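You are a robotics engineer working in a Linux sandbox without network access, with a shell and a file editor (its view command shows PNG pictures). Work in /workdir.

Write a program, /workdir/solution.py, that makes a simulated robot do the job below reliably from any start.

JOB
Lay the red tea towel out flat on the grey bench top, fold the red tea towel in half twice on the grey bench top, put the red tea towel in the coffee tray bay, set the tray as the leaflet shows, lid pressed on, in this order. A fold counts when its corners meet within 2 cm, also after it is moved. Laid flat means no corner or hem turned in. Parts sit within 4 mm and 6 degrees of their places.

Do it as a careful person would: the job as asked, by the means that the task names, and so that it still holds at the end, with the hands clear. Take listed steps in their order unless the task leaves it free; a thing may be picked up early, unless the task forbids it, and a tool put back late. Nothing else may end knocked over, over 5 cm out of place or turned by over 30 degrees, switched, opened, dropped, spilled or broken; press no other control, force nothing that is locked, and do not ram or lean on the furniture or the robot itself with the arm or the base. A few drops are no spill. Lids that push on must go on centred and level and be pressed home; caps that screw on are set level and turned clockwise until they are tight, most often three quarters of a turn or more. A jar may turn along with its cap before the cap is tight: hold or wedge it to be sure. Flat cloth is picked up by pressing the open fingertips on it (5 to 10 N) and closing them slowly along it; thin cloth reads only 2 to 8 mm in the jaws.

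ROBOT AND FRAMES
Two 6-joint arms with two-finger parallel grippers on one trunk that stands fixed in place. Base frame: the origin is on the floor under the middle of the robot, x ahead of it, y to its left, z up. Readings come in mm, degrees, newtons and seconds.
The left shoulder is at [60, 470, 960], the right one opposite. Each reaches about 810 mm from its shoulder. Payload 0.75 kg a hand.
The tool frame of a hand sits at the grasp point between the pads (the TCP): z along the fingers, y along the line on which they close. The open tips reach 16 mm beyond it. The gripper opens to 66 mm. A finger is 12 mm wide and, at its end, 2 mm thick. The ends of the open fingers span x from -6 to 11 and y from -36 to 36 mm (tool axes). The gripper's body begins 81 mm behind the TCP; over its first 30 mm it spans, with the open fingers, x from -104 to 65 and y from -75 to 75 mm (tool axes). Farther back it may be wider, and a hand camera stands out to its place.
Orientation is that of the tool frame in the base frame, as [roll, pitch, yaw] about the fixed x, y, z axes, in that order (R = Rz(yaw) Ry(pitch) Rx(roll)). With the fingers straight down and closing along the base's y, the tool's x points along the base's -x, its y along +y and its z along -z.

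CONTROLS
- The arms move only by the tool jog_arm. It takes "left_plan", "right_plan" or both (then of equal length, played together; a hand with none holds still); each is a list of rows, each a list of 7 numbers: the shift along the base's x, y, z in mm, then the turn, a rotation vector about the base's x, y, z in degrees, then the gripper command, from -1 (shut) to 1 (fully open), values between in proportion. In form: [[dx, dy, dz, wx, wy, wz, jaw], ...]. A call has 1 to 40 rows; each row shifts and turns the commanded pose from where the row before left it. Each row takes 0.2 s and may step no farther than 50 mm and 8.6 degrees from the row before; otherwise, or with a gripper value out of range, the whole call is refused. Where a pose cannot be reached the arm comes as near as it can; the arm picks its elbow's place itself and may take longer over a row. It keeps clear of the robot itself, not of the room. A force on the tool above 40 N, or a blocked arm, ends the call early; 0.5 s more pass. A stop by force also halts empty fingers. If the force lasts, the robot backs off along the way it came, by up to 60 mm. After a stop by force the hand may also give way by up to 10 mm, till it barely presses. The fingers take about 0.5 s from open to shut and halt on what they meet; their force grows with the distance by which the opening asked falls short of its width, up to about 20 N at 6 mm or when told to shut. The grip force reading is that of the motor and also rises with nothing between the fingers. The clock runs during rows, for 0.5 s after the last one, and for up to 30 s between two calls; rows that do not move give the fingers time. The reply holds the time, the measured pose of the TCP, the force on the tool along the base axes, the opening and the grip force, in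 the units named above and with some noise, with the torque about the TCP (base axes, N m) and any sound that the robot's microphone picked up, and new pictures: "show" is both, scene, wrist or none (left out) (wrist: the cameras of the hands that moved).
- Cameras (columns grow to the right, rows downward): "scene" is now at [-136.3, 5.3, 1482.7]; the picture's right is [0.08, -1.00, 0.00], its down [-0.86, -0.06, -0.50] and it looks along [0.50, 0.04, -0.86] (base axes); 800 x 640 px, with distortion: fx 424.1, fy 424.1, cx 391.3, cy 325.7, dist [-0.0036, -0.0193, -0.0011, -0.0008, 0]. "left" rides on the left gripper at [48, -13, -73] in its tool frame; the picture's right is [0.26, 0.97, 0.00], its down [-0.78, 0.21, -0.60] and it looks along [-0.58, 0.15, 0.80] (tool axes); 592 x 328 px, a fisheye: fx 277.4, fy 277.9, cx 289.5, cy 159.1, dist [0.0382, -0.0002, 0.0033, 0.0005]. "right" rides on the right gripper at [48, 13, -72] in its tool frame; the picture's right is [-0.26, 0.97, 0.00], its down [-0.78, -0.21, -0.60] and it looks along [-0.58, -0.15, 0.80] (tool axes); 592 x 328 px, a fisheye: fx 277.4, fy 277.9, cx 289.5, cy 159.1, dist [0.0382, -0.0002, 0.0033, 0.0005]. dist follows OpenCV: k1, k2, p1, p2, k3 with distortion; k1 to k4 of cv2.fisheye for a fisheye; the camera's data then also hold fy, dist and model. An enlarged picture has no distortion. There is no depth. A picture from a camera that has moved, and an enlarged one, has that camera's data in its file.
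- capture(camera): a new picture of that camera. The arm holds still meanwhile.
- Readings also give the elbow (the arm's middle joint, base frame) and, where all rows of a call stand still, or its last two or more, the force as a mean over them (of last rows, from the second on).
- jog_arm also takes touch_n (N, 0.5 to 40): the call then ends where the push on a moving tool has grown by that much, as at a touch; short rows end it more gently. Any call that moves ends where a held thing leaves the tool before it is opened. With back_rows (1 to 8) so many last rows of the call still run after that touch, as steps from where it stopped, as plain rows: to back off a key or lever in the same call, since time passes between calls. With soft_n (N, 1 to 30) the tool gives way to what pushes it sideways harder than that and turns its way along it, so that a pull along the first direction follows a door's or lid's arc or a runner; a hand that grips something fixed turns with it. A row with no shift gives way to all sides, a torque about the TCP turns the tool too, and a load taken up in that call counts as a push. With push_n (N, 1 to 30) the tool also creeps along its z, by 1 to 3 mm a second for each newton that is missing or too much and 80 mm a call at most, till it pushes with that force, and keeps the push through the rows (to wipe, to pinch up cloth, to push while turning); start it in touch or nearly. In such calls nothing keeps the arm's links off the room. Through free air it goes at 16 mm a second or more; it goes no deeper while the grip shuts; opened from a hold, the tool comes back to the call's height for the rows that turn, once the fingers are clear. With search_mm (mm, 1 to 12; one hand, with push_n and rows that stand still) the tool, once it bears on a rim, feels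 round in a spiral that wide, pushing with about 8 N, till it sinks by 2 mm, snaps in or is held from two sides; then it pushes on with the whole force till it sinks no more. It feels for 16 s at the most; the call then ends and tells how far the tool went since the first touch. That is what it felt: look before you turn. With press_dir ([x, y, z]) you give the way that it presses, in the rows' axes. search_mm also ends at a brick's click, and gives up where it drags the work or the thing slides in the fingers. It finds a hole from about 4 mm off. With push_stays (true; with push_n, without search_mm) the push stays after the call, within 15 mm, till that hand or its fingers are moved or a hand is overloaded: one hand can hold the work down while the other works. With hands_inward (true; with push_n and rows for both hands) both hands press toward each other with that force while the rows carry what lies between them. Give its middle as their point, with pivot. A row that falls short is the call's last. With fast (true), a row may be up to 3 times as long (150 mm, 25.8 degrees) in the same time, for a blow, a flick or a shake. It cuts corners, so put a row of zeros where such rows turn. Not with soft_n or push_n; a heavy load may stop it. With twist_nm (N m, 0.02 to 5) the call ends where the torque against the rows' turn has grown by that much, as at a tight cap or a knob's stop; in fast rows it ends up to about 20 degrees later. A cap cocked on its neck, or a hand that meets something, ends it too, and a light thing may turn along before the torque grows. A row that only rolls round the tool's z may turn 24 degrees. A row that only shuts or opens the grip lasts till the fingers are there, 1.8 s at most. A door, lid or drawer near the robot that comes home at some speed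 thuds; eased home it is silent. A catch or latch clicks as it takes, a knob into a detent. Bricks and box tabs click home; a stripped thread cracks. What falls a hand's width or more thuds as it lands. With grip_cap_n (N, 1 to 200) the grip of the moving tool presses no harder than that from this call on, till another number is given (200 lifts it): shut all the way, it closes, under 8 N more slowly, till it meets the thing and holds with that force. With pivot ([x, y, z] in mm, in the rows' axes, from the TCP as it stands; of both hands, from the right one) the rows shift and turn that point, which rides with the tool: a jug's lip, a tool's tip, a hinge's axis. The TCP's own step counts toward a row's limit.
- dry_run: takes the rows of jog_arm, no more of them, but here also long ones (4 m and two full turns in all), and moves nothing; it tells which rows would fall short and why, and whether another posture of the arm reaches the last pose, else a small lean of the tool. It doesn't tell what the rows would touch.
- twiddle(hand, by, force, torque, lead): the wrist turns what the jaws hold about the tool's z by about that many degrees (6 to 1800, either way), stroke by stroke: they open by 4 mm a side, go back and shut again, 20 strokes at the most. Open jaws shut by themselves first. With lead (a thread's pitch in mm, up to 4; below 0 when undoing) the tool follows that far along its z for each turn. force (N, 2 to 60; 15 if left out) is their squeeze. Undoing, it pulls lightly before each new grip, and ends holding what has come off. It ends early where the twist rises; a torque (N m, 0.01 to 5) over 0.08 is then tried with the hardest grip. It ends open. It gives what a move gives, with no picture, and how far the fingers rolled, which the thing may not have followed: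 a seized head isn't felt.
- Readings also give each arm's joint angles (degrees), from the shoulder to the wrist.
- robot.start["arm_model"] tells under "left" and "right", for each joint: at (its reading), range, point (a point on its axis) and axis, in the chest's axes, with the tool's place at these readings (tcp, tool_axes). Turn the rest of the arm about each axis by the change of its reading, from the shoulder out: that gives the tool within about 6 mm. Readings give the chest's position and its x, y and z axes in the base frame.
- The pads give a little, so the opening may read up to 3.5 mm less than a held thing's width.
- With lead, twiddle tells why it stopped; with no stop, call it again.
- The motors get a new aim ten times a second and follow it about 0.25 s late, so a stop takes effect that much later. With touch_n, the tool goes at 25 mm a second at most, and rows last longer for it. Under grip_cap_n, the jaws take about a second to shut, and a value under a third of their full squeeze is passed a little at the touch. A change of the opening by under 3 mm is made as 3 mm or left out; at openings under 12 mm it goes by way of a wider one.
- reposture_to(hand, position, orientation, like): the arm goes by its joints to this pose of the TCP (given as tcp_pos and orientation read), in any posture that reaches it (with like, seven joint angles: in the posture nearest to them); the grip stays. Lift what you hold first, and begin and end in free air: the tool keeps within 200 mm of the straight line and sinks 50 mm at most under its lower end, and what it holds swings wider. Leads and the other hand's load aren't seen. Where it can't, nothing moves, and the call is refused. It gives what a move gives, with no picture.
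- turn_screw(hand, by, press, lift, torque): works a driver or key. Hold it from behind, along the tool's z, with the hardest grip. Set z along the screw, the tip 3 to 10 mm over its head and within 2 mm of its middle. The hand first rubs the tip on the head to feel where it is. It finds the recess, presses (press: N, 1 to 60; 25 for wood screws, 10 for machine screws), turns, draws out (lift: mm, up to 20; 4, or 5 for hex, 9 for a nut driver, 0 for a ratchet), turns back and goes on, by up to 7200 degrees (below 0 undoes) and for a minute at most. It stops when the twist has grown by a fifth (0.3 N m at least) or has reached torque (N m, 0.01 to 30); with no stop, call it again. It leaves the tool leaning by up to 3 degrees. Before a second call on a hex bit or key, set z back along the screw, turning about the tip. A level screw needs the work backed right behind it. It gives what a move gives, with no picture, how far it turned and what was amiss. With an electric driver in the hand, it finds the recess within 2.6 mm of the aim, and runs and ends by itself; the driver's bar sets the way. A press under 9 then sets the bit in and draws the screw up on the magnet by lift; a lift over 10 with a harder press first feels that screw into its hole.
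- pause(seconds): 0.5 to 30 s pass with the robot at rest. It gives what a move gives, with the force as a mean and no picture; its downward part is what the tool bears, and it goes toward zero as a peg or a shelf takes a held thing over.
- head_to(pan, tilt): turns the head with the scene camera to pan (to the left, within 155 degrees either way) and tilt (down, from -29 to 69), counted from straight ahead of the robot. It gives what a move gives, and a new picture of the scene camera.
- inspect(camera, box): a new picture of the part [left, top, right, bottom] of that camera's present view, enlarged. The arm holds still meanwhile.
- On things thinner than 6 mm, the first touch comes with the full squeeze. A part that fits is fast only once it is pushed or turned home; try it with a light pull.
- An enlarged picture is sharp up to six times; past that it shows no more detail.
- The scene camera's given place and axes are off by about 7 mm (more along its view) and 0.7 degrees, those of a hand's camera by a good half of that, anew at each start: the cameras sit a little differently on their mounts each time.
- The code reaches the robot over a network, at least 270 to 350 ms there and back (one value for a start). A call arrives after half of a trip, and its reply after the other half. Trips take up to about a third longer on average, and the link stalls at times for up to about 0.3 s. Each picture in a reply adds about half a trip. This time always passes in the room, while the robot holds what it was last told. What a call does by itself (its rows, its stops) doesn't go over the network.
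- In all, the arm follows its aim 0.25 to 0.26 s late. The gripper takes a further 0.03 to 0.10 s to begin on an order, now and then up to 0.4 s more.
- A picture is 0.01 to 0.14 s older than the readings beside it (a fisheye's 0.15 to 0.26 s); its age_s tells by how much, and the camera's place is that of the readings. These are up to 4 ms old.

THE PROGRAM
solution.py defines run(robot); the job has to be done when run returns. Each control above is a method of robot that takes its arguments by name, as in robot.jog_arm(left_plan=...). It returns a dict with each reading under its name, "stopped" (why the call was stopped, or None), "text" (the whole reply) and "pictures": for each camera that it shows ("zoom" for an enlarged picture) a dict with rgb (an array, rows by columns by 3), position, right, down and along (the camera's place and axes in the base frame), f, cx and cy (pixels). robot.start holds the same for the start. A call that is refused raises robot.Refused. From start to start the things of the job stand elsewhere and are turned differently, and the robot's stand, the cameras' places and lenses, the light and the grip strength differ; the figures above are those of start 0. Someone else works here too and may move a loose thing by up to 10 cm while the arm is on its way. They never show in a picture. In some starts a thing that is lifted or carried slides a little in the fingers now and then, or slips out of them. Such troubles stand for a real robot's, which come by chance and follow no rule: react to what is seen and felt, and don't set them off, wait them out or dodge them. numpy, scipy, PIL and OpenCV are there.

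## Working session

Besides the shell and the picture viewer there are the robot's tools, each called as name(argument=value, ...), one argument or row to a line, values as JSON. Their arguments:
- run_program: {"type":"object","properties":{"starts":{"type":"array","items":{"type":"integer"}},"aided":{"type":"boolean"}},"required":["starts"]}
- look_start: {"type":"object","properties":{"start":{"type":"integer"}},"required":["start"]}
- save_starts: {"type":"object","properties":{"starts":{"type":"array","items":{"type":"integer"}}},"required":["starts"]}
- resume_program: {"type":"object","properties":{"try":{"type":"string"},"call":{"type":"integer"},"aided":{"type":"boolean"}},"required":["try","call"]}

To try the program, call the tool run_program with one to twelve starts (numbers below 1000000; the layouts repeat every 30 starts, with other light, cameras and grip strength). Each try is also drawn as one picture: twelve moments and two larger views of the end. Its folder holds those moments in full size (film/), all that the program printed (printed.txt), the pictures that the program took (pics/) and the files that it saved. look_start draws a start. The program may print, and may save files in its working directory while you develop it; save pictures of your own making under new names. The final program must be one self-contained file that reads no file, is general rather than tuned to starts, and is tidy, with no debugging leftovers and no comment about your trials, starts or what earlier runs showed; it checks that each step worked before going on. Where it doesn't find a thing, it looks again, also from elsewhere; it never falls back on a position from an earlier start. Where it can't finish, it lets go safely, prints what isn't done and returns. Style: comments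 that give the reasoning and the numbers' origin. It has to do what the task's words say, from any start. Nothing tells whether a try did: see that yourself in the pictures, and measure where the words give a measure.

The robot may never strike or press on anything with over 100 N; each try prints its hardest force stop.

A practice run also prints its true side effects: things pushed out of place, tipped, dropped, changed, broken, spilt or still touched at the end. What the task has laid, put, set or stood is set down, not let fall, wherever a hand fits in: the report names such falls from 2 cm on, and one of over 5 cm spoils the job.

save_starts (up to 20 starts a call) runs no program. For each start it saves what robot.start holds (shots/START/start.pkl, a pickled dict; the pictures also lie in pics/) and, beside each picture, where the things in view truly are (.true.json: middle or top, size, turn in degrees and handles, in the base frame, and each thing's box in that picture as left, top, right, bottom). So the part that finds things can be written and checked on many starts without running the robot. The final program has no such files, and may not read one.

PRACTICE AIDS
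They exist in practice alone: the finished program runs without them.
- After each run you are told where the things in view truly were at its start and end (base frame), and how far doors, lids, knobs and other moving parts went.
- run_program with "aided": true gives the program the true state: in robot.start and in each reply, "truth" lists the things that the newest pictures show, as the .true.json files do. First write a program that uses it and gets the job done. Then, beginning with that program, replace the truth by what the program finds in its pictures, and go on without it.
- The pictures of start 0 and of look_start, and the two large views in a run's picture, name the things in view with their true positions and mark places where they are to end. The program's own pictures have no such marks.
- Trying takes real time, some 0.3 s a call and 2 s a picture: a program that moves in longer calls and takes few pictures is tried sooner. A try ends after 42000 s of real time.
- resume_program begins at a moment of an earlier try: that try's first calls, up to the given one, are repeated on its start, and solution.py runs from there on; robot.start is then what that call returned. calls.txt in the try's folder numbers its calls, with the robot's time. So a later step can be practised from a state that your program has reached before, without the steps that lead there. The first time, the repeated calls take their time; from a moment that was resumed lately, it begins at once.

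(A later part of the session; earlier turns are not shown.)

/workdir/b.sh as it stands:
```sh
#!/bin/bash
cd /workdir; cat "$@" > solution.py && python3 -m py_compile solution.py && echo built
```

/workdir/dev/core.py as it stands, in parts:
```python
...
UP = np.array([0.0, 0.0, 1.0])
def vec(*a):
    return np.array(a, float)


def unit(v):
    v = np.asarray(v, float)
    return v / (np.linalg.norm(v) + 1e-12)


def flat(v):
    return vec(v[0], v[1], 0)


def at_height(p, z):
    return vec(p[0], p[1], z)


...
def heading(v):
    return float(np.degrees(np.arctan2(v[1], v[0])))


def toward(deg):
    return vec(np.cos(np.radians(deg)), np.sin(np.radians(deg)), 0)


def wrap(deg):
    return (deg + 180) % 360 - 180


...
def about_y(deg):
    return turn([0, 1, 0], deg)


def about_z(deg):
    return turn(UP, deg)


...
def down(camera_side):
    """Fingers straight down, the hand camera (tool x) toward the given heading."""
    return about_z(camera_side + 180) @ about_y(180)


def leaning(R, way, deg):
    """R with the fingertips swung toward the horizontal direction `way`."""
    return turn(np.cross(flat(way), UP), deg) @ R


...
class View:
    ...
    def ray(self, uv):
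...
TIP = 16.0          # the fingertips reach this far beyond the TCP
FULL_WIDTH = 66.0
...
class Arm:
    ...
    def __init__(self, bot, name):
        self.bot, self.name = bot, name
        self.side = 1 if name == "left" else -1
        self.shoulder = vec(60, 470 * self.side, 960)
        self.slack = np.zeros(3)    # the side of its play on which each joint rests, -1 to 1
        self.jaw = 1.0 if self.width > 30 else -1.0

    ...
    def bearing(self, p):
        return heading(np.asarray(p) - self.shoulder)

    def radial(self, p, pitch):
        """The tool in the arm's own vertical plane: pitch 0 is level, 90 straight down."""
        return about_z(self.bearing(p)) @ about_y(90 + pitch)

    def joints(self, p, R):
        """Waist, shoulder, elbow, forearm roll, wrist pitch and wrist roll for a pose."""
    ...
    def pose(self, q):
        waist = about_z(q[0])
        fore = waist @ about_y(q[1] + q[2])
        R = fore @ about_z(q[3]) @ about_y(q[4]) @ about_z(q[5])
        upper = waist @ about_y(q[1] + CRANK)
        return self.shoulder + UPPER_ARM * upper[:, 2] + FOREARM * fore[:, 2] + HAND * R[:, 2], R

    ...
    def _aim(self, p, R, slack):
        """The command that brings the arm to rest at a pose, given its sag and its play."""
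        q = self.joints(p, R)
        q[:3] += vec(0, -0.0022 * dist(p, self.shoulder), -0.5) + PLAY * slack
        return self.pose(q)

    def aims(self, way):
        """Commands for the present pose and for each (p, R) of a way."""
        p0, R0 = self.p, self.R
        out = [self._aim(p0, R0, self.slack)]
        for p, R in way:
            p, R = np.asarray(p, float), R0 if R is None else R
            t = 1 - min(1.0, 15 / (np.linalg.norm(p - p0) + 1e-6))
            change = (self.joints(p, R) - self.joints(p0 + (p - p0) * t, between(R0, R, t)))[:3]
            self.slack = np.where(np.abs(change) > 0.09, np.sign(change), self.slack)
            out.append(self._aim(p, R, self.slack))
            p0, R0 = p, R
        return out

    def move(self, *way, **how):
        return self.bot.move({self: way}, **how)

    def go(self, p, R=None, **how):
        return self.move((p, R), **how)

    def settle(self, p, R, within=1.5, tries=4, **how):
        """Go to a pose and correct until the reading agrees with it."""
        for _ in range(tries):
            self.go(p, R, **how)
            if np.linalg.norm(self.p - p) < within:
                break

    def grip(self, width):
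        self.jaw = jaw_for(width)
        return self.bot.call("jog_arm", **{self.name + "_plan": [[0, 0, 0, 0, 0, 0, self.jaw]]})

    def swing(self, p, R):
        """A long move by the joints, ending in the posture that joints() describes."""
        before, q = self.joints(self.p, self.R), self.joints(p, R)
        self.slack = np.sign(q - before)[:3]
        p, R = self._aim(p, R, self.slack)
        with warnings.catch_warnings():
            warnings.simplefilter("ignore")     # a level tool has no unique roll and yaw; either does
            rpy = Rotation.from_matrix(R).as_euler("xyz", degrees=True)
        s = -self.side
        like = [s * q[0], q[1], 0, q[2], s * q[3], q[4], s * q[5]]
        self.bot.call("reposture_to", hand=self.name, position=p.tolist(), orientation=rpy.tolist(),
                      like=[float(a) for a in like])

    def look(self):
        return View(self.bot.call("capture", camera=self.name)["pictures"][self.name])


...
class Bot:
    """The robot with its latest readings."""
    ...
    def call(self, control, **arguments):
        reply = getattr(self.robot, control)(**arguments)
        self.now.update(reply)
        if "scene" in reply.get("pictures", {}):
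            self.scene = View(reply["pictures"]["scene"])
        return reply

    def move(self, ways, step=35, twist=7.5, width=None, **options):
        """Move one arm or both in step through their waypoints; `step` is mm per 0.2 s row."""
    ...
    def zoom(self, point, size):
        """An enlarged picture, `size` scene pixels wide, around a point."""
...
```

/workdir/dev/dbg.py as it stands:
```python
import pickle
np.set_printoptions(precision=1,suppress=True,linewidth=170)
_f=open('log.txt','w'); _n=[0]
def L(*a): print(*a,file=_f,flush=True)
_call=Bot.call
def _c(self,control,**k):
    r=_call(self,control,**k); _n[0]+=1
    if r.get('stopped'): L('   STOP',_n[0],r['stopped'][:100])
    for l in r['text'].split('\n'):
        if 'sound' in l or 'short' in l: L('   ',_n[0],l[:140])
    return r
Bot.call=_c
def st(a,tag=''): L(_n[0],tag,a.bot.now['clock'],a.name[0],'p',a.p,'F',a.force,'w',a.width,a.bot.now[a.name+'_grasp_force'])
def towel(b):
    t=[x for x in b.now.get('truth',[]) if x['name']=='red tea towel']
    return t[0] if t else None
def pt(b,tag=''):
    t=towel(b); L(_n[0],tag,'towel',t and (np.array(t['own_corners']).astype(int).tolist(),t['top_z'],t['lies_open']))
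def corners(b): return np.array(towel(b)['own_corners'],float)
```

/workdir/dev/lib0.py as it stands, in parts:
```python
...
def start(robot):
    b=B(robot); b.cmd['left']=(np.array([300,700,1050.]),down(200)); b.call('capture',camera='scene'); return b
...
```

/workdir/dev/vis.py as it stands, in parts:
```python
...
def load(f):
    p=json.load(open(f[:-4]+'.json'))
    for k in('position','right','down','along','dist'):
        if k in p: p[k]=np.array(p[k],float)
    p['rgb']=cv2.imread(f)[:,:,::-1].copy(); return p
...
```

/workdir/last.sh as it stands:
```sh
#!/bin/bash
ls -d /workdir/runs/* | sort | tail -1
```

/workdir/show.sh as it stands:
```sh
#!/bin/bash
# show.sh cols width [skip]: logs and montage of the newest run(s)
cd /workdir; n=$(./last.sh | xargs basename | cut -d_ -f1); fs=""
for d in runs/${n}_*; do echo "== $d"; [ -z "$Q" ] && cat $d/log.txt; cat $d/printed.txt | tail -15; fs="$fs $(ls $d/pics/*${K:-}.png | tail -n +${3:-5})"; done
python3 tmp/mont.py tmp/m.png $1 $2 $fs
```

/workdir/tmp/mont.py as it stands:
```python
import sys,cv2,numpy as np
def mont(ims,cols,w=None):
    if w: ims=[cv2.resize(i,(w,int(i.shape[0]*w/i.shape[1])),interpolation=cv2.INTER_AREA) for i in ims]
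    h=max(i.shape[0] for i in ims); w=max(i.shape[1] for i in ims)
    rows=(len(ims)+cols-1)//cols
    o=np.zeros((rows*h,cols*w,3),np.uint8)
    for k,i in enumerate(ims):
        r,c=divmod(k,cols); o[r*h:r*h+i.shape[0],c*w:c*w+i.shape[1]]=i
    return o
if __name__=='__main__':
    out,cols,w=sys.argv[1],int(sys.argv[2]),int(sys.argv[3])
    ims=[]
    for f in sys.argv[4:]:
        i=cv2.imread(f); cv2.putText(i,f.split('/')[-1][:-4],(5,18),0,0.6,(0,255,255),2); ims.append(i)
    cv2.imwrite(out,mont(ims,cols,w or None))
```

View /workdir/tmp/m.png

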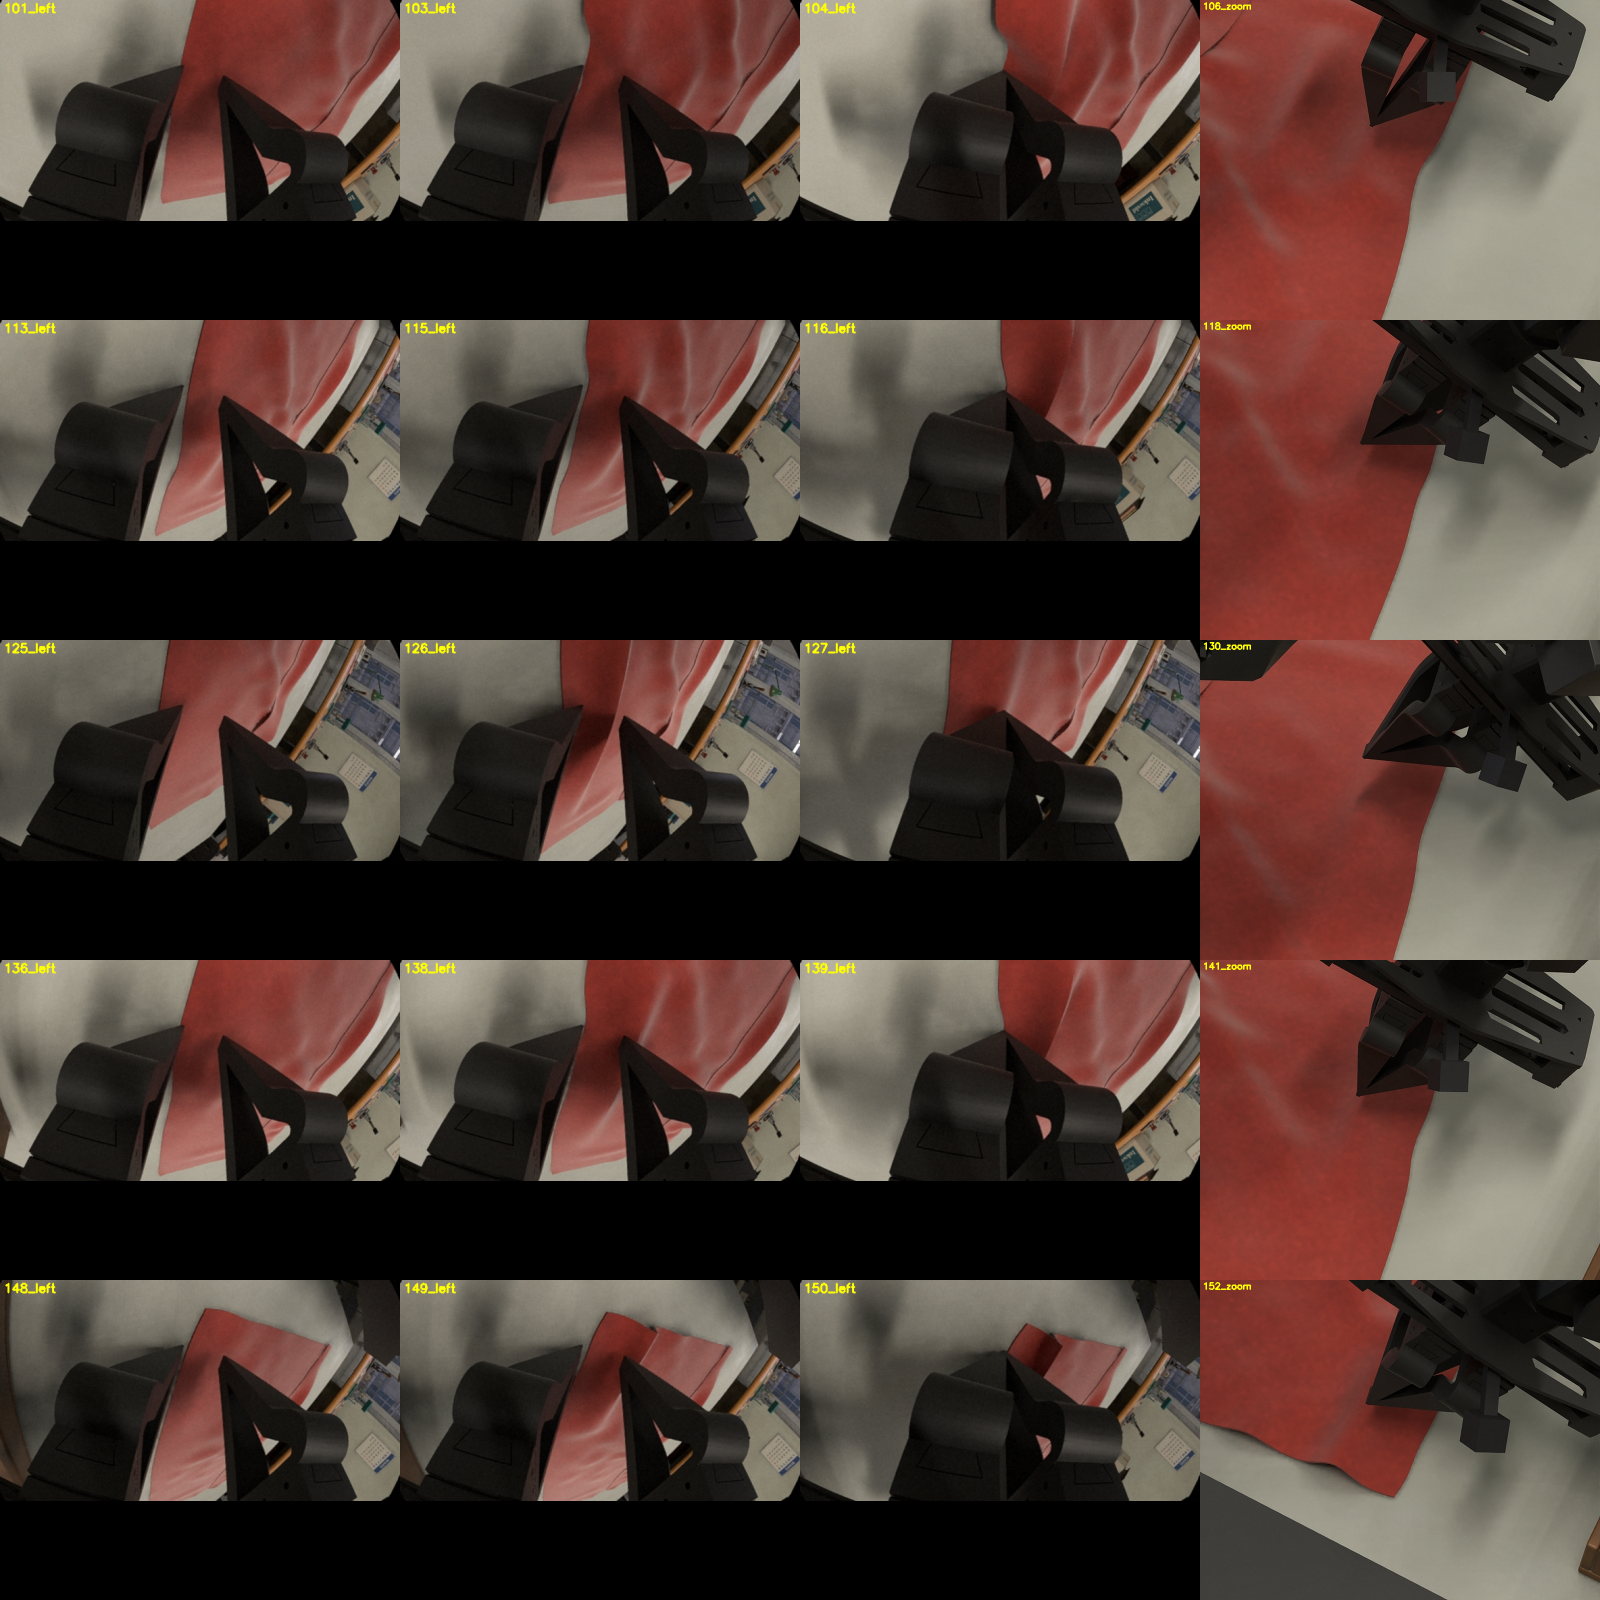

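```bash
cd /workdir
cat > dev/e.py <<'E'
def hand_pose(a,g,d):
    hd=min((heading(d)+90,heading(d)-90),key=lambda h:abs(wrap(h-a.bearing(g)-180)))
    return down(hd)
def tip(a): return a.p+TIP*a.R[:,2]
def tcp(t,R): return t-TIP*R[:,2]
def level(a,g,d,W,z=741):
    R0=hand_pose(a,g,d); zs=[]; ths=[]
    a.move((at_height(a.p,max(a.p[2],800)),None),(at_height(g,800),R0),width=W)
    for th in (8,-8):
        R=leaning(R0,d,th)
        a.move((tcp(at_height(g,z+18),R),R),(tcp(at_height(g,z-2),R),R),step=12)
        zs.append(tip(a)[2]); ths.append(np.degrees(np.arcsin(a.R[:,2]@d))); f=a.force[2]
    e=np.degrees((zs[0]-zs[1])/(W+2))-(ths[0]+ths[1])/2
    z0=np.mean(zs)-(W/2+1)*np.sin(np.radians((ths[0]-ths[1])/2))
    return R0,e,z0
def pinch(b,c,d,inner,out,bias,press,show=None,n=6):
    a=b.left; W=inner+out; g=c+d*(inner-W/2); sh={'show':show} if show else {}
    R0,e,z0=level(a,g,d,W); R=leaning(R0,d,bias-e)
    a.move((tcp(at_height(g,z0+18),R),R),(tcp(at_height(g,z0+7),R),R),step=12)
    a.go(tcp(at_height(g,z0-press),R),R,step=6,**sh); f=a.force[2]; err=tip(a)-at_height(g,z0); t0=b.now['clock']
    b.call('jog_arm',left_plan=[[0,0,0,0,0,0,float(j)] for j in np.linspace(a.jaw,-1,n+1)[1:]]+[[0,0,0,0,0,0,-1]],**sh); a.jaw=-1; w=a.width; t1=b.now['clock']
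    g=a.p; a.go(g+d*8+UP*40,R,step=15)
    L('inner',inner,'out',out,'bias',bias,'press',press,'| tilt %.1f z0 %.1f'%(e,z0),'err',err,'F',f,'dt %.1f'%(t1-t0),'w',w,a.width)
    return R,g
def run(robot):
    b=Bot(robot); a=b.left; b.call('capture',camera='scene')
    for s,inner,out,bias,press in ((200,32,10,0,3),(140,24,10,0,3),(200,40,10,0,3),(140,32,10,2,3),(200,32,10,-2,3),(140,55,-12,0,3),(18,32,10,0,3),(18,24,10,0,3),(18,40,10,0,3),(18,32,10,0,7)):
        C=corners(b); e=unit(flat(C[1]-C[0])); c=flat(C[0])+e*s; d=vec(-e[1],e[0],0)
        R,g=pinch(b,c,d,inner,out,bias,press,show='wrist'); b.zoom(g,110)
        g=at_height(c,g[2]+4); a.go(g,R,step=15); a.grip(24); a.move((g-d*15+UP*4,R),(g-d*15+UP*50,R),step=15)
    a.grip(66); pt(b)
E
./b.sh dev/core.py dev/dbg.py dev/e.py
```

```text
built
```

resume_program(
  try="runs/014_start2",
  call=71,
  aided=true,
)

```text
start 2: the program ran to its end; ended at 348 s after 112 calls; force stops 0; side effects: none; picture: runs/020_start2/film.png
truly, at the start (base frame, mm): red tea towel middle [332.0, 327.0, 761.0], its own corners [[353.0, 397.0, 743.0], [428.0, 305.0, 763.0], [341.0, 194.0, 741.0], [248.0, 415.0, 741.0]], 26% lying open; grey bench top top [575.0, 10.0, 740.0], turned -90.0 degrees; coffee tray bay top [395.0, -17.0, 745.0], turned -90.0 degrees; espresso cup middle [280.0, -345.0, 777.0], turned -94.0 degrees; espresso cup middle [364.0, -351.0, 777.0], turned -94.0 degrees; espresso cup middle [275.0, -429.0, 777.0], turned -94.0 degrees; espresso cup middle [345.0, -438.0, 777.0], turned 4.0 degrees; sugar pot middle [448.0, -356.0, 779.0], turned -94.0 degrees; milk flask middle [535.0, -395.0, 786.0], turned 73.0 degrees; sugar pot lid middle [455.0, -427.0, 762.0],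 turned 178.0 degrees; coffee tray middle [395.0, -100.0, 755.0], turned -90.0 degrees; crockery board middle [397.0, -395.0, 744.0], turned -94.0 degrees; leaflet middle [705.0, -180.0, 873.0], turned -90.0 degrees
truly, at the end (base frame, mm): red tea towel middle [428.0, 291.0, 744.0], its own corners [[299.0, 103.0, 758.0], [640.0, 232.0, 743.0], [605.0, 377.0, 742.0], [222.0, 307.0, 744.0]], 74% lying open; grey bench top top [575.0, 10.0, 740.0], turned -90.0 degrees; coffee tray bay top [395.0, -16.0, 745.0], turned -90.0 degrees; espresso cup middle [280.0, -345.0, 777.0], turned -94.0 degrees; espresso cup middle [364.0, -351.0, 777.0], turned -94.0 degrees; espresso cup middle [275.0, -429.0, 777.0], turned -94.0 degrees; espresso cup middle [345.0, -438.0, 777.0], turned 4.0 degrees; sugar pot middle [448.0, -356.0, 779.0], turned -94.0 degrees; milk flask middle [535.0, -395.0, 786.0], turned 73.0 degrees; sugar pot lid middle [455.0, -427.0, 762.0], turned 178.0 degrees; coffee tray middle [395.0, -100.0, 755.0], turned -90.0 degrees; crockery board middle [397.0, -395.0, 744.0], turned -94.0 degrees
```

```bash
cd /workdir && ./show.sh 6 290 2
```

```text
== runs/020_start2
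   STOP 8 stopped in row 4 (left hand): the held thing left the tool; the commanded pose is now the measured o
inner 32 out 10 bias 0 press 3 | tilt 0.7 z0 741.4 err [ 0.7 -4.4  0.2] F 15.6 dt 7.8 w 4.2 0.0
inner 24 out 10 bias 0 press 3 | tilt 0.1 z0 741.4 err [ 0.8 -2.1  0.4] F 15.1 dt 3.0 w 0.0 0.0
inner 40 out 10 bias 0 press 3 | tilt -1.5 z0 740.6 err [-2.  -3.4  0.5] F 16.2 dt 3.2 w 2.1 2.1
inner 32 out 10 bias 2 press 3 | tilt -1.5 z0 740.9 err [-1.5 -3.   0.7] F 17.0 dt 2.7 w 7.7 1.8
inner 32 out 10 bias -2 press 3 | tilt -1.7 z0 740.7 err [-0.2 -1.8  0.1] F 13.4 dt 7.8 w 11.2 10.5
inner 55 out -12 bias 0 press 3 | tilt 0.4 z0 741.7 err [ 1.3 -3.8  0. ] F 14.7 dt 7.8 w 0.0 0.0
inner 32 out 10 bias 0 press 3 | tilt -1.6 z0 741.3 err [-1.1 -0.3  0.4] F 24.8 dt 3.6 w 2.8 2.4
inner 24 out 10 bias 0 press 3 | tilt -2.7 z0 741.4 err [-1.4 -1.1  0.4] F 22.7 dt 3.3 w 9.8 9.4
inner 40 out 10 bias 0 press 3 | tilt -1.1 z0 741.5 err [-1.3 -0.8  0.4] F 20.6 dt 3.6 w 10.8 10.5
inner 32 out 10 bias 0 press 7 | tilt -1.9 z0 741.5 err [ 0.5 -0.8  0.5] F 25.3 dt 2.4 w 9.4 8.0
112  towel ([[299, 103, 758], [640, 232, 743], [605, 377, 742], [222, 307, 744]], 764.0, 0.74)
```

View /workdir/tmp/m.png

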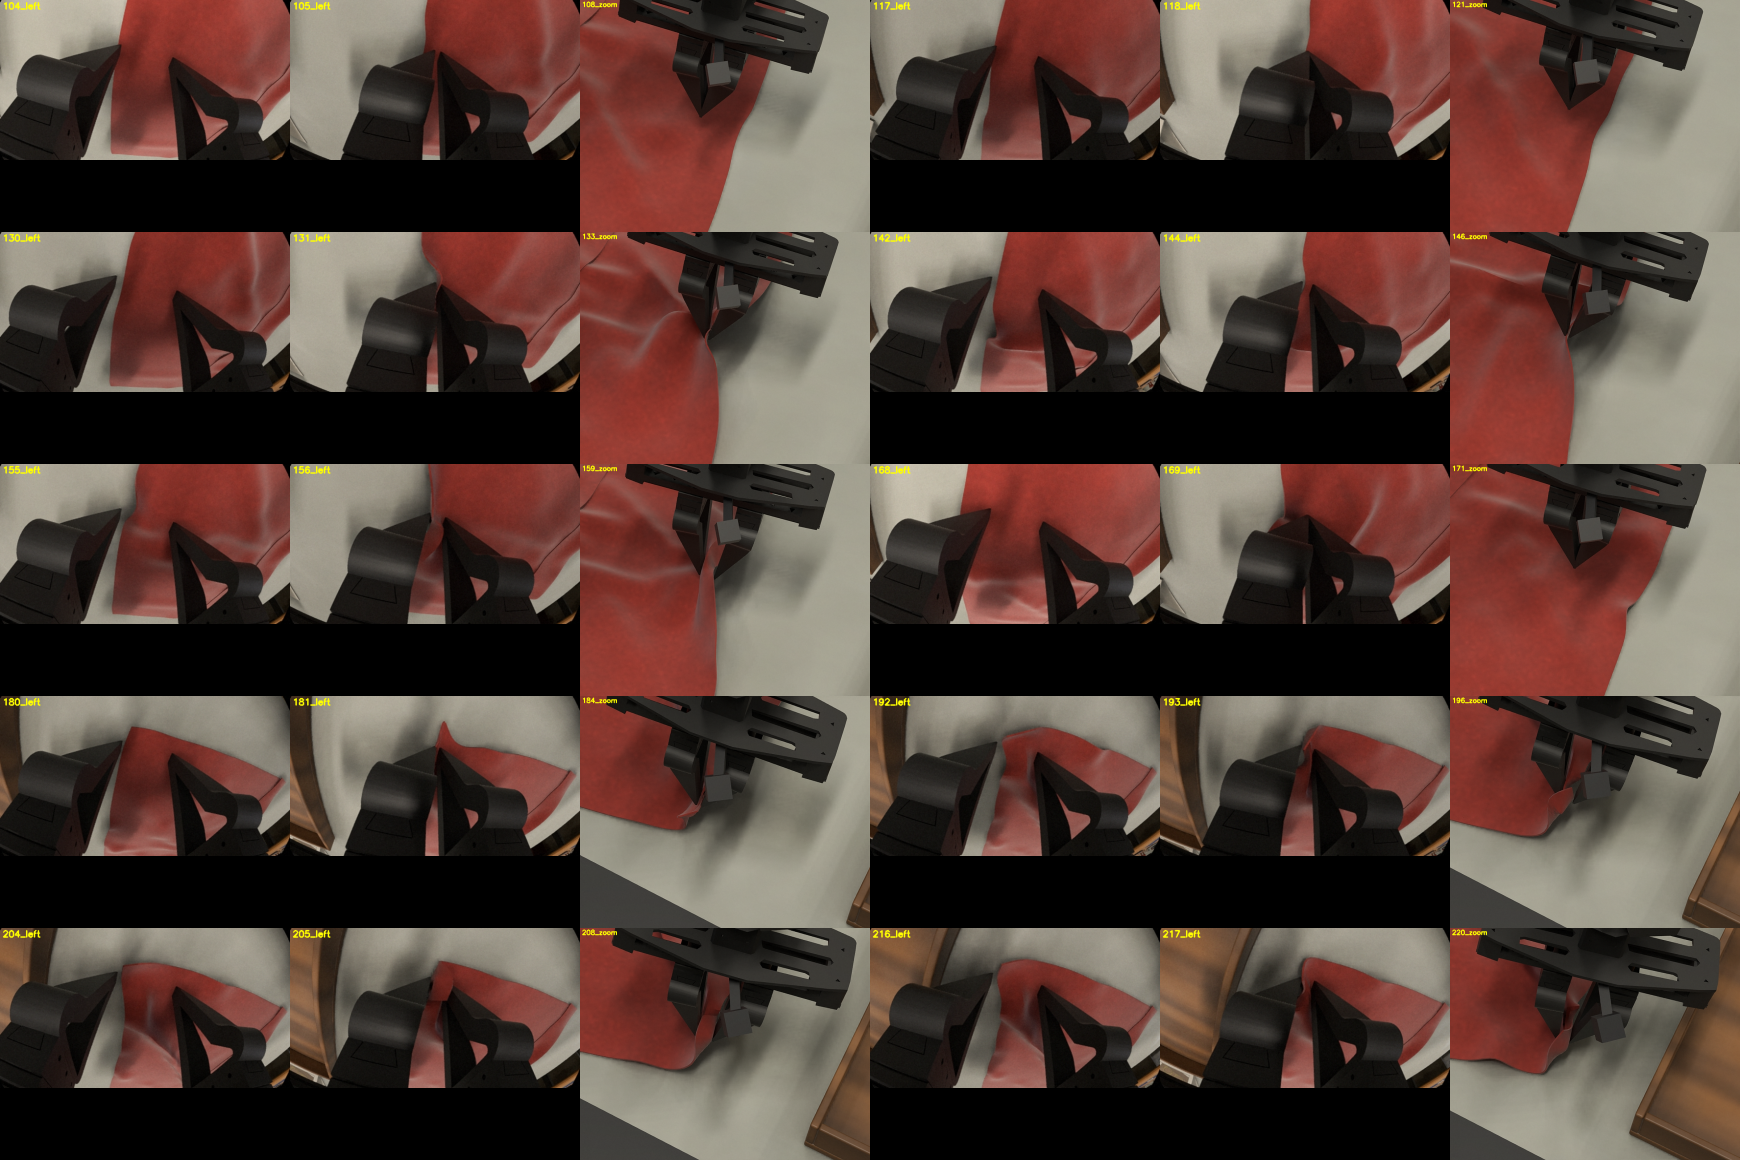

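```bash
cd /workdir
python3 - <<'E'
import re
s=open('/workdir/dev/core.py').read()
s=s.replace("""        self.jaw = 1.0 if""","""        self.press = 0.0            # how far the command lies below a surface that the hand bears on
        self.jaw = 1.0 if""")
s=s.replace("out = [self._aim(p0, R0, self.slack)]","out = [self._aim(p0 - self.press * UP, R0, self.slack)]\n        self.press = 0.0")
s=s.replace("""    def settle(self""","""    def bear(self, p, R, **how):
        \"\"\"Aim at a pose below a surface: the soft arm then presses with about 1.3 N for each mm.\"\"\"
        reply = self.go(p, R, **how)
        self.press = 0.0 if reply["stopped"] else max(0.0, self.p[2] - p[2])
        return reply

    def settle(self""")
s=s.replace("        self.slack = np.sign(q - before)[:3]\n","        self.slack, self.press = np.sign(q - before)[:3], 0.0\n")
open('/workdir/dev/core.py','w').write(s)
E
cat > tmp/red.py <<'E'
import sys,pickle,numpy as np,cv2,glob
def red(rgb):
    r,g,b=np.moveaxis(cv2.GaussianBlur(rgb,(0,0),0.8).astype(np.float32)+4,-1,0)
    return (r-g>0.17*r)&(np.abs(g-b)<0.33*(r-g))&(r>35)
out=[]
for s in range(0,40,4):
    d=pickle.load(open(f'shots/{s}/start.pkl','rb'))
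    for c in ('scene','left'):
        im=d['pictures'][c]['rgb']; m=red(im); o=im.copy(); o[m]=(0,255,0)
        o=cv2.resize(o,(340,int(340*im.shape[0]/im.shape[1])),interpolation=cv2.INTER_AREA); out.append(o)
rows=[np.hstack([np.vstack([out[2*i],out[2*i+1]]) for i in range(k,k+5)]) for k in (0,5)]
cv2.imwrite('tmp/m.png',np.vstack(rows)[:,:,::-1])
import json
for s in range(0,40,3):
    d=pickle.load(open(f'shots/{s}/start.pkl','rb')); im=d['pictures']['scene']['rgb'].astype(float)
    T=json.load(open(glob.glob(f'shots/{s}/pics/*scene.true.json')[0])); T=T if isinstance(T,list) else T.get('things',T)
    o=[]
    for n in ('red tea towel','coffee tray bay'):
        t=[x for x in T if x['name']==n]
        if not t or 'box' not in t[0]: continue
        l,u,r,b=t[0]['box']; c=np.median(im[int(u*.65+b*.35):int(u*.35+b*.65),int(l*.65+r*.35):int(l*.35+r*.65)].reshape(-1,3),0); o.append((c,round((c[0]-c[1])/c[0],2),round((c[1]-c[2])/(c[0]-c[1]+1e-6),2)))
    print(s,[(a.tolist(),float(b),float(c)) for a,b,c in o])
E
python3 tmp/red.py
```

```text
0 [([134.0, 62.0, 57.0], 0.54, 0.07)]
3 [([111.0, 44.0, 37.0], 0.6, 0.1)]
6 [([173.0, 77.5, 61.5], 0.55, 0.17)]
9 [([128.0, 52.0, 47.0], 0.59, 0.07)]
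12 [([119.0, 51.0, 44.0], 0.57, 0.1)]
15 [([127.0, 47.0, 36.0], 0.63, 0.14)]
18 [([151.0, 65.0, 57.0], 0.57, 0.09)]
21 [([116.0, 51.0, 43.0], 0.56, 0.12)]
24 [([116.0, 54.0, 44.0], 0.53, 0.16)]
27 [([175.0, 73.0, 57.0], 0.58, 0.16)]
30 [([104.0, 46.0, 40.0], 0.56, 0.1)]
33 [([108.0, 44.0, 38.0], 0.59, 0.09)]
36 [([133.0, 61.0, 50.0], 0.54, 0.15)]
39 [([149.0, 59.0, 48.0], 0.6, 0.12)]
```

View /workdir/tmp/m.png

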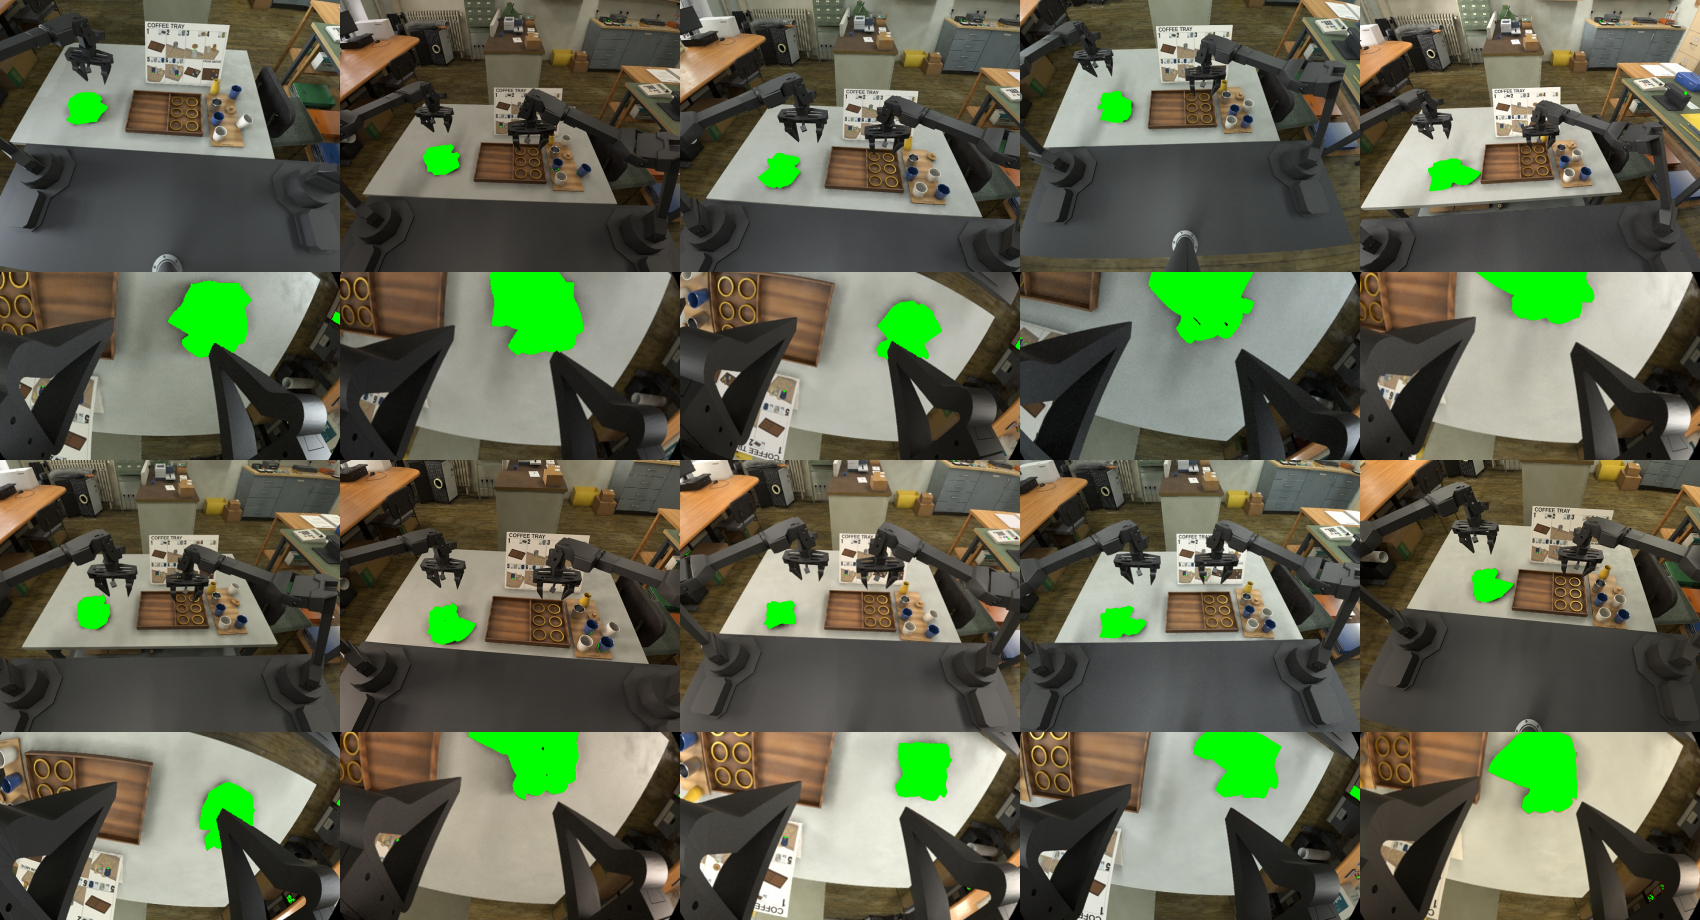

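```bash
cd /workdir && cat > tmp/off.py <<'E'
import pickle,sys
exec(open('/workdir/dev/core.py').read())
np.set_printoptions(precision=1,suppress=True,linewidth=170)
class Fake:
    def __init__(s,n=0): s.start=pickle.load(open(f'/workdir/shots/{n}/start.pkl','rb'))
b=Bot(Fake())
E
cat > tmp/t.py <<'E'
exec(open('tmp/off.py').read())
a=b.right
for pitch in (-35,-25,-15):
  for r in (400,450,500,600):
    for z in (1000,1100,1250):
        p=a.shoulder*[1,1,0]+toward(58)*r+UP*z; print(pitch,r,z,a.joints(p,a.radial(p,pitch))[1:5].round().tolist(),end=' | ')
    print()
a=b.left
for p,pi in (((350,30,1490),-20),((350,30,1490),-10),((385,40,1480),-20),((330,60,1500),0),((330,60,1450),0)):
    p=vec(*p); print(p,pi,a.joints(p,a.radial(p,pi)))
E
python3 tmp/t.py
```

```text
-35 400 1000 [32.0, 143.0, 0.0, -120.0] | -35 400 1100 [7.0, 145.0, 0.0, -97.0] | -35 400 1250 [-18.0, 133.0, 0.0, -60.0] | 
-35 450 1000 [34.0, 133.0, 0.0, -111.0] | -35 450 1100 [13.0, 135.0, 0.0, -93.0] | -35 450 1250 [-8.0, 124.0, 0.0, -61.0] | 
-35 500 1000 [37.0, 122.0, 0.0, -104.0] | -35 500 1100 [19.0, 124.0, 0.0, -88.0] | -35 500 1250 [1.0, 114.0, 0.0, -59.0] | 
-35 600 1000 [46.0, 97.0, 0.0, -88.0] | -35 600 1100 [32.0, 99.0, 0.0, -76.0] | -35 600 1250 [18.0, 90.0, 0.0, -53.0] | 
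-25 400 1000 [23.0, 148.0, 0.0, -106.0] | -25 400 1100 [-2.0, 148.0, 0.0, -80.0] | -25 400 1250 [-24.0, 132.0, 0.0, -43.0] | 
-25 450 1000 [26.0, 138.0, 0.0, -99.0] | -25 450 1100 [5.0, 137.0, 0.0, -78.0] | -25 450 1250 [-14.0, 123.0, 0.0, -44.0] | 
-25 500 1000 [30.0, 127.0, 0.0, -92.0] | -25 500 1100 [12.0, 127.0, 0.0, -74.0] | -25 500 1250 [-5.0, 114.0, 0.0, -44.0] | 
-25 600 1000 [39.0, 103.0, 0.0, -78.0] | -25 600 1100 [26.0, 103.0, 0.0, -64.0] | -25 600 1250 [13.0, 91.0, 0.0, -39.0] | 
-15 400 1000 [13.0, 151.0, 0.0, -90.0] | -15 400 1100 [-11.0, 148.0, 0.0, -62.0] | -15 400 1250 [-28.0, 129.0, 0.0, -26.0] | 
-15 450 1000 [18.0, 141.0, 0.0, -84.0] | -15 450 1100 [-3.0, 138.0, 0.0, -61.0] | -15 450 1250 [-18.0, 121.0, 0.0, -28.0] | 
-15 500 1000 [22.0, 130.0, 0.0, -78.0] | -15 500 1100 [5.0, 128.0, 0.0, -58.0] | -15 500 1250 [-9.0, 112.0, 0.0, -28.0] | 
-15 600 1000 [33.0, 107.0, 0.0, -65.0] | -15 600 1100 [20.0, 105.0, 0.0, -50.0] | -15 600 1250 [10.0, 89.0, 0.0, -24.0] | 
[ 350.   30. 1490.] -20 [-56.6   6.1  49.4   0.   14.5  -0. ]
[ 350.   30. 1490.] -10 [-56.6  11.7  32.9   0.   35.4  -0. ]
[ 385.   40. 1480.] -20 [-52.9   7.5  49.8   0.   12.7  -0. ]
[ 330.   60. 1500.] 0 [-56.6  16.7  12.    0.   61.4  -0. ]
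[ 330.   60. 1450.] 0 [-56.6  -0.3  51.    0.   39.2  -0. ]
```

```bash
cd /workdir && python3 - <<'E'
s=open('/workdir/dev/core.py').read()
s=s.replace("""    def move(self, *way""","""    def arc(self, p, R, n=8, start=None):
        \"\"\"Waypoints along which all joints turn evenly, so that the wrist never flips.\"\"\"
        q0, q1 = self.joints(*(start or (self.p, self.R))), self.joints(p, R)
        return [self.pose(q0 + (q1 - q0) * t) for t in np.linspace(0, 1, n + 1)[1:]]

    def move(self, *way""")
s=s.replace("""    def radial(self, p, pitch):
        \"\"\"The tool in the arm's own vertical plane: pitch 0 is level, 90 straight down.\"\"\"
        return about_z(self.bearing(p)) @ about_y(90 + pitch)""","""    def radial(self, p, pitch, roll=0):
        \"\"\"The tool in the arm's own plane: pitch 0 is level, 90 down; roll 0 has the camera below.\"\"\"
        return about_z(self.bearing(p)) @ about_y(90 + pitch) @ about_z(roll)""")
open('/workdir/dev/core.py','w').write(s)
E
cat > dev/towel.py <<'E'
# ---------------------------------------------------------------------------
# The towel
# ---------------------------------------------------------------------------

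BENCH = 740.0
HELD = 0.8


def red(view):
    """Red cloth: green and blue both far under red and close to each other, unlike wood."""
    r, g, b = np.moveaxis(cv2.GaussianBlur(view.rgb, (0, 0), 0.8).astype(np.float32) + 4, -1, 0)
    mask = (r - g > 0.17 * r) & (np.abs(g - b) < 0.33 * (r - g)) & (r > 35)
    return cv2.morphologyEx(mask.astype(np.uint8), cv2.MORPH_OPEN, np.ones((3, 3), np.uint8))


def outlines(mask, least=150):
    """Outlines of the patches of a mask, the largest first."""
    found = cv2.findContours(mask, cv2.RETR_EXTERNAL, cv2.CHAIN_APPROX_NONE)[0]
    return [c[:, 0].astype(float) for c in sorted(found, key=cv2.contourArea, reverse=True)
            if cv2.contourArea(c) >= least]


def meet(origins, rays):
    """The point nearest to some rays, and by how much the farthest of them misses it."""
    across = [np.eye(3) - np.outer(d, d) for d in rays]
    point = np.linalg.solve(sum(across), sum(A @ o for A, o in zip(across, origins)))
    return point, max(np.linalg.norm(A @ (point - o)) for A, o in zip(across, origins))


def hanging_outline(view, plumb):
    """The outline of the hanging towel, on the upright plane through `plumb` that faces the camera."""
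    facing = unit(flat(plumb - view.position))
    for outline in outlines(red(view)):
        d = view.ray(outline)
        points = view.position + d * ((plumb - view.position) @ facing / np.maximum(d @ facing, 0.05))[:, None]
        if np.hypot(*(points - plumb)[:, :2].T).min() < 90:
            return points
    return None


def lowest(points):
    return points[points[:, 2] < points[:, 2].min() + 1].mean(0)


def pinch(arm, spot, R, width=48, z=BENCH + 1):
    """Press the open fingertips on the cloth and close them slowly along it."""
    tcp = at_height(spot, z) - TIP * R[:, 2]
    arm.move((at_height(arm.p, max(arm.p[2], 830)), None), width=width)
    arm.move(*arm.arc(tcp + 70 * UP, R), (tcp + 25 * UP, R))
    arm.go(tcp + 12 * UP, R, step=12)
    arm.bear(tcp - 4 * UP, R, step=6); st(arm,'pressed')
    rows = [[0, 0, 0, 0, 0, 0, float(j)] for j in np.linspace(arm.jaw, -1, 7)[1:]]
    arm.bot.call("jog_arm", left_plan=rows + rows[-1:])
    arm.jaw = -1.0; st(arm,'pinched')
    return arm.width > HELD


def hold_pose(arm):
    p = vec(350, 30 * arm.side, 1480)
    return p, arm.radial(p, -20)


def catch_pose(arm, p):
    return arm.radial(p, -25, 165 * arm.side)


def wait_pose(arm):
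    p = at_height(arm.shoulder + 400 * toward(-50 * arm.side), 1150)
    return p, catch_pose(arm, p)


def catch(bot, arm, holder):
    """Take the lowest corner of the hanging towel."""
    plumb = holder.p
    bot.call("pause", seconds=1)
    points = hanging_outline(bot.zoom(at_height(plumb, 1130), 380), plumb)
    tip = at_height(plumb, lowest(points)[2]); L('scene tip',lowest(points))
    R = catch_pose(arm, tip)
    ahead = toward(arm.bearing(tip))
    across = np.cross(UP, ahead)
    origins, rays = [], []
    for side in (-1, 1):
        arm.go(tip - 105 * ahead + 55 * side * across, R, width=FULL_WIDTH)
        view = arm.look()
        origins.append(view.position)
        rays.append(unit(lowest(hanging_outline(view, tip)) - view.position))
    tip, miss = meet(origins, rays)
    C=corners(bot); L('tip',tip,'miss %.1f'%miss,'true',C[np.argmin(C[:,2])],'length %.0f'%(plumb[2]-tip[2]))
    arm.go(tip - 50 * ahead - 22 * UP, R)
    points = hanging_outline(arm.look(), tip)
    low = lowest(points)
    band = points[(np.abs(points[:, 2] - low[2] - 22) < 3) & (np.hypot(*(points - low)[:, :2].T) < 70)] @ across
    grasp = low + across * ((band.min() + band.max()) / 2 - low @ across) + 20 * UP - 4 * ahead
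    L('low',low,'width %.0f'%np.ptp(band),'grasp',grasp)
    arm.move((grasp - 45 * UP - 30 * ahead, R), (grasp - 45 * UP, R), (grasp - 15 * UP, R), step=20)
    arm.go(grasp, R, step=8); arm.look()
    arm.grip(0); st(arm,'caught'); arm.look(); C=corners(bot); L('  corner in tool',(C[np.argmin(C[:,2])]-arm.p)@arm.R)
    if arm.width > HELD:
        return plumb[2] - tip[2]
    arm.grip(FULL_WIDTH)
    arm.go(tip - 105 * ahead - 30 * UP, R)
    return None


def hand_over(bot, giver, taker):
    """The taker, who holds the low corner, comes up; the giver comes down and lets go."""
    high, low = vec(360, 110 * giver.side, 1300), vec(360, 110 * taker.side, 1200)
    bot.move({giver: giver.arc(high, giver.radial(high, -10)), taker: taker.arc(low, taker.radial(low, -20, 60 * taker.side))})
    giver.grip(FULL_WIDTH)
    back = giver.p - 90 * toward(giver.bearing(high))
    giver.go(back)
    bot.move({giver: giver.arc(*wait_pose(giver)), taker: taker.arc(*hold_pose(taker))})


E
cat > dev/e.py <<'E'
def run(robot):
    b=Bot(robot); l,r=b.left,b.right
    b.call('head_to',pan=15,tilt=42)
    r.swing(*wait_pose(r)); r.grip(66)
    c=np.array(towel(b)['centre'])
    for k in range(4):
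        if pinch(l,c+[0,20*k,0],down(l.bearing(c)+180+45*k)):
            l.go(at_height(c,1000),step=25); st(l,'lifted')
            if l.width>HELD: break
    l.move(*l.arc(vec(350,280,1350),l.radial(vec(350,280,1350),10)),step=30); l.move(*l.arc(*hold_pose(l)),step=25); st(l,'hold'); pt(b)
    holder,other=l,r
    for k in range(7):
        n=catch(b,other,holder)
        if n is None: continue
        if n>430: break
        hand_over(b,holder,other); holder,other=other,holder; st(holder,'hold'); L(b.now['left_joint angles'],b.now['right_joint angles']); pt(b)
    L('DONE',_n[0],holder.name)
E
./b.sh dev/core.py dev/towel.py dev/dbg.py dev/e.py
```

```text
built
```

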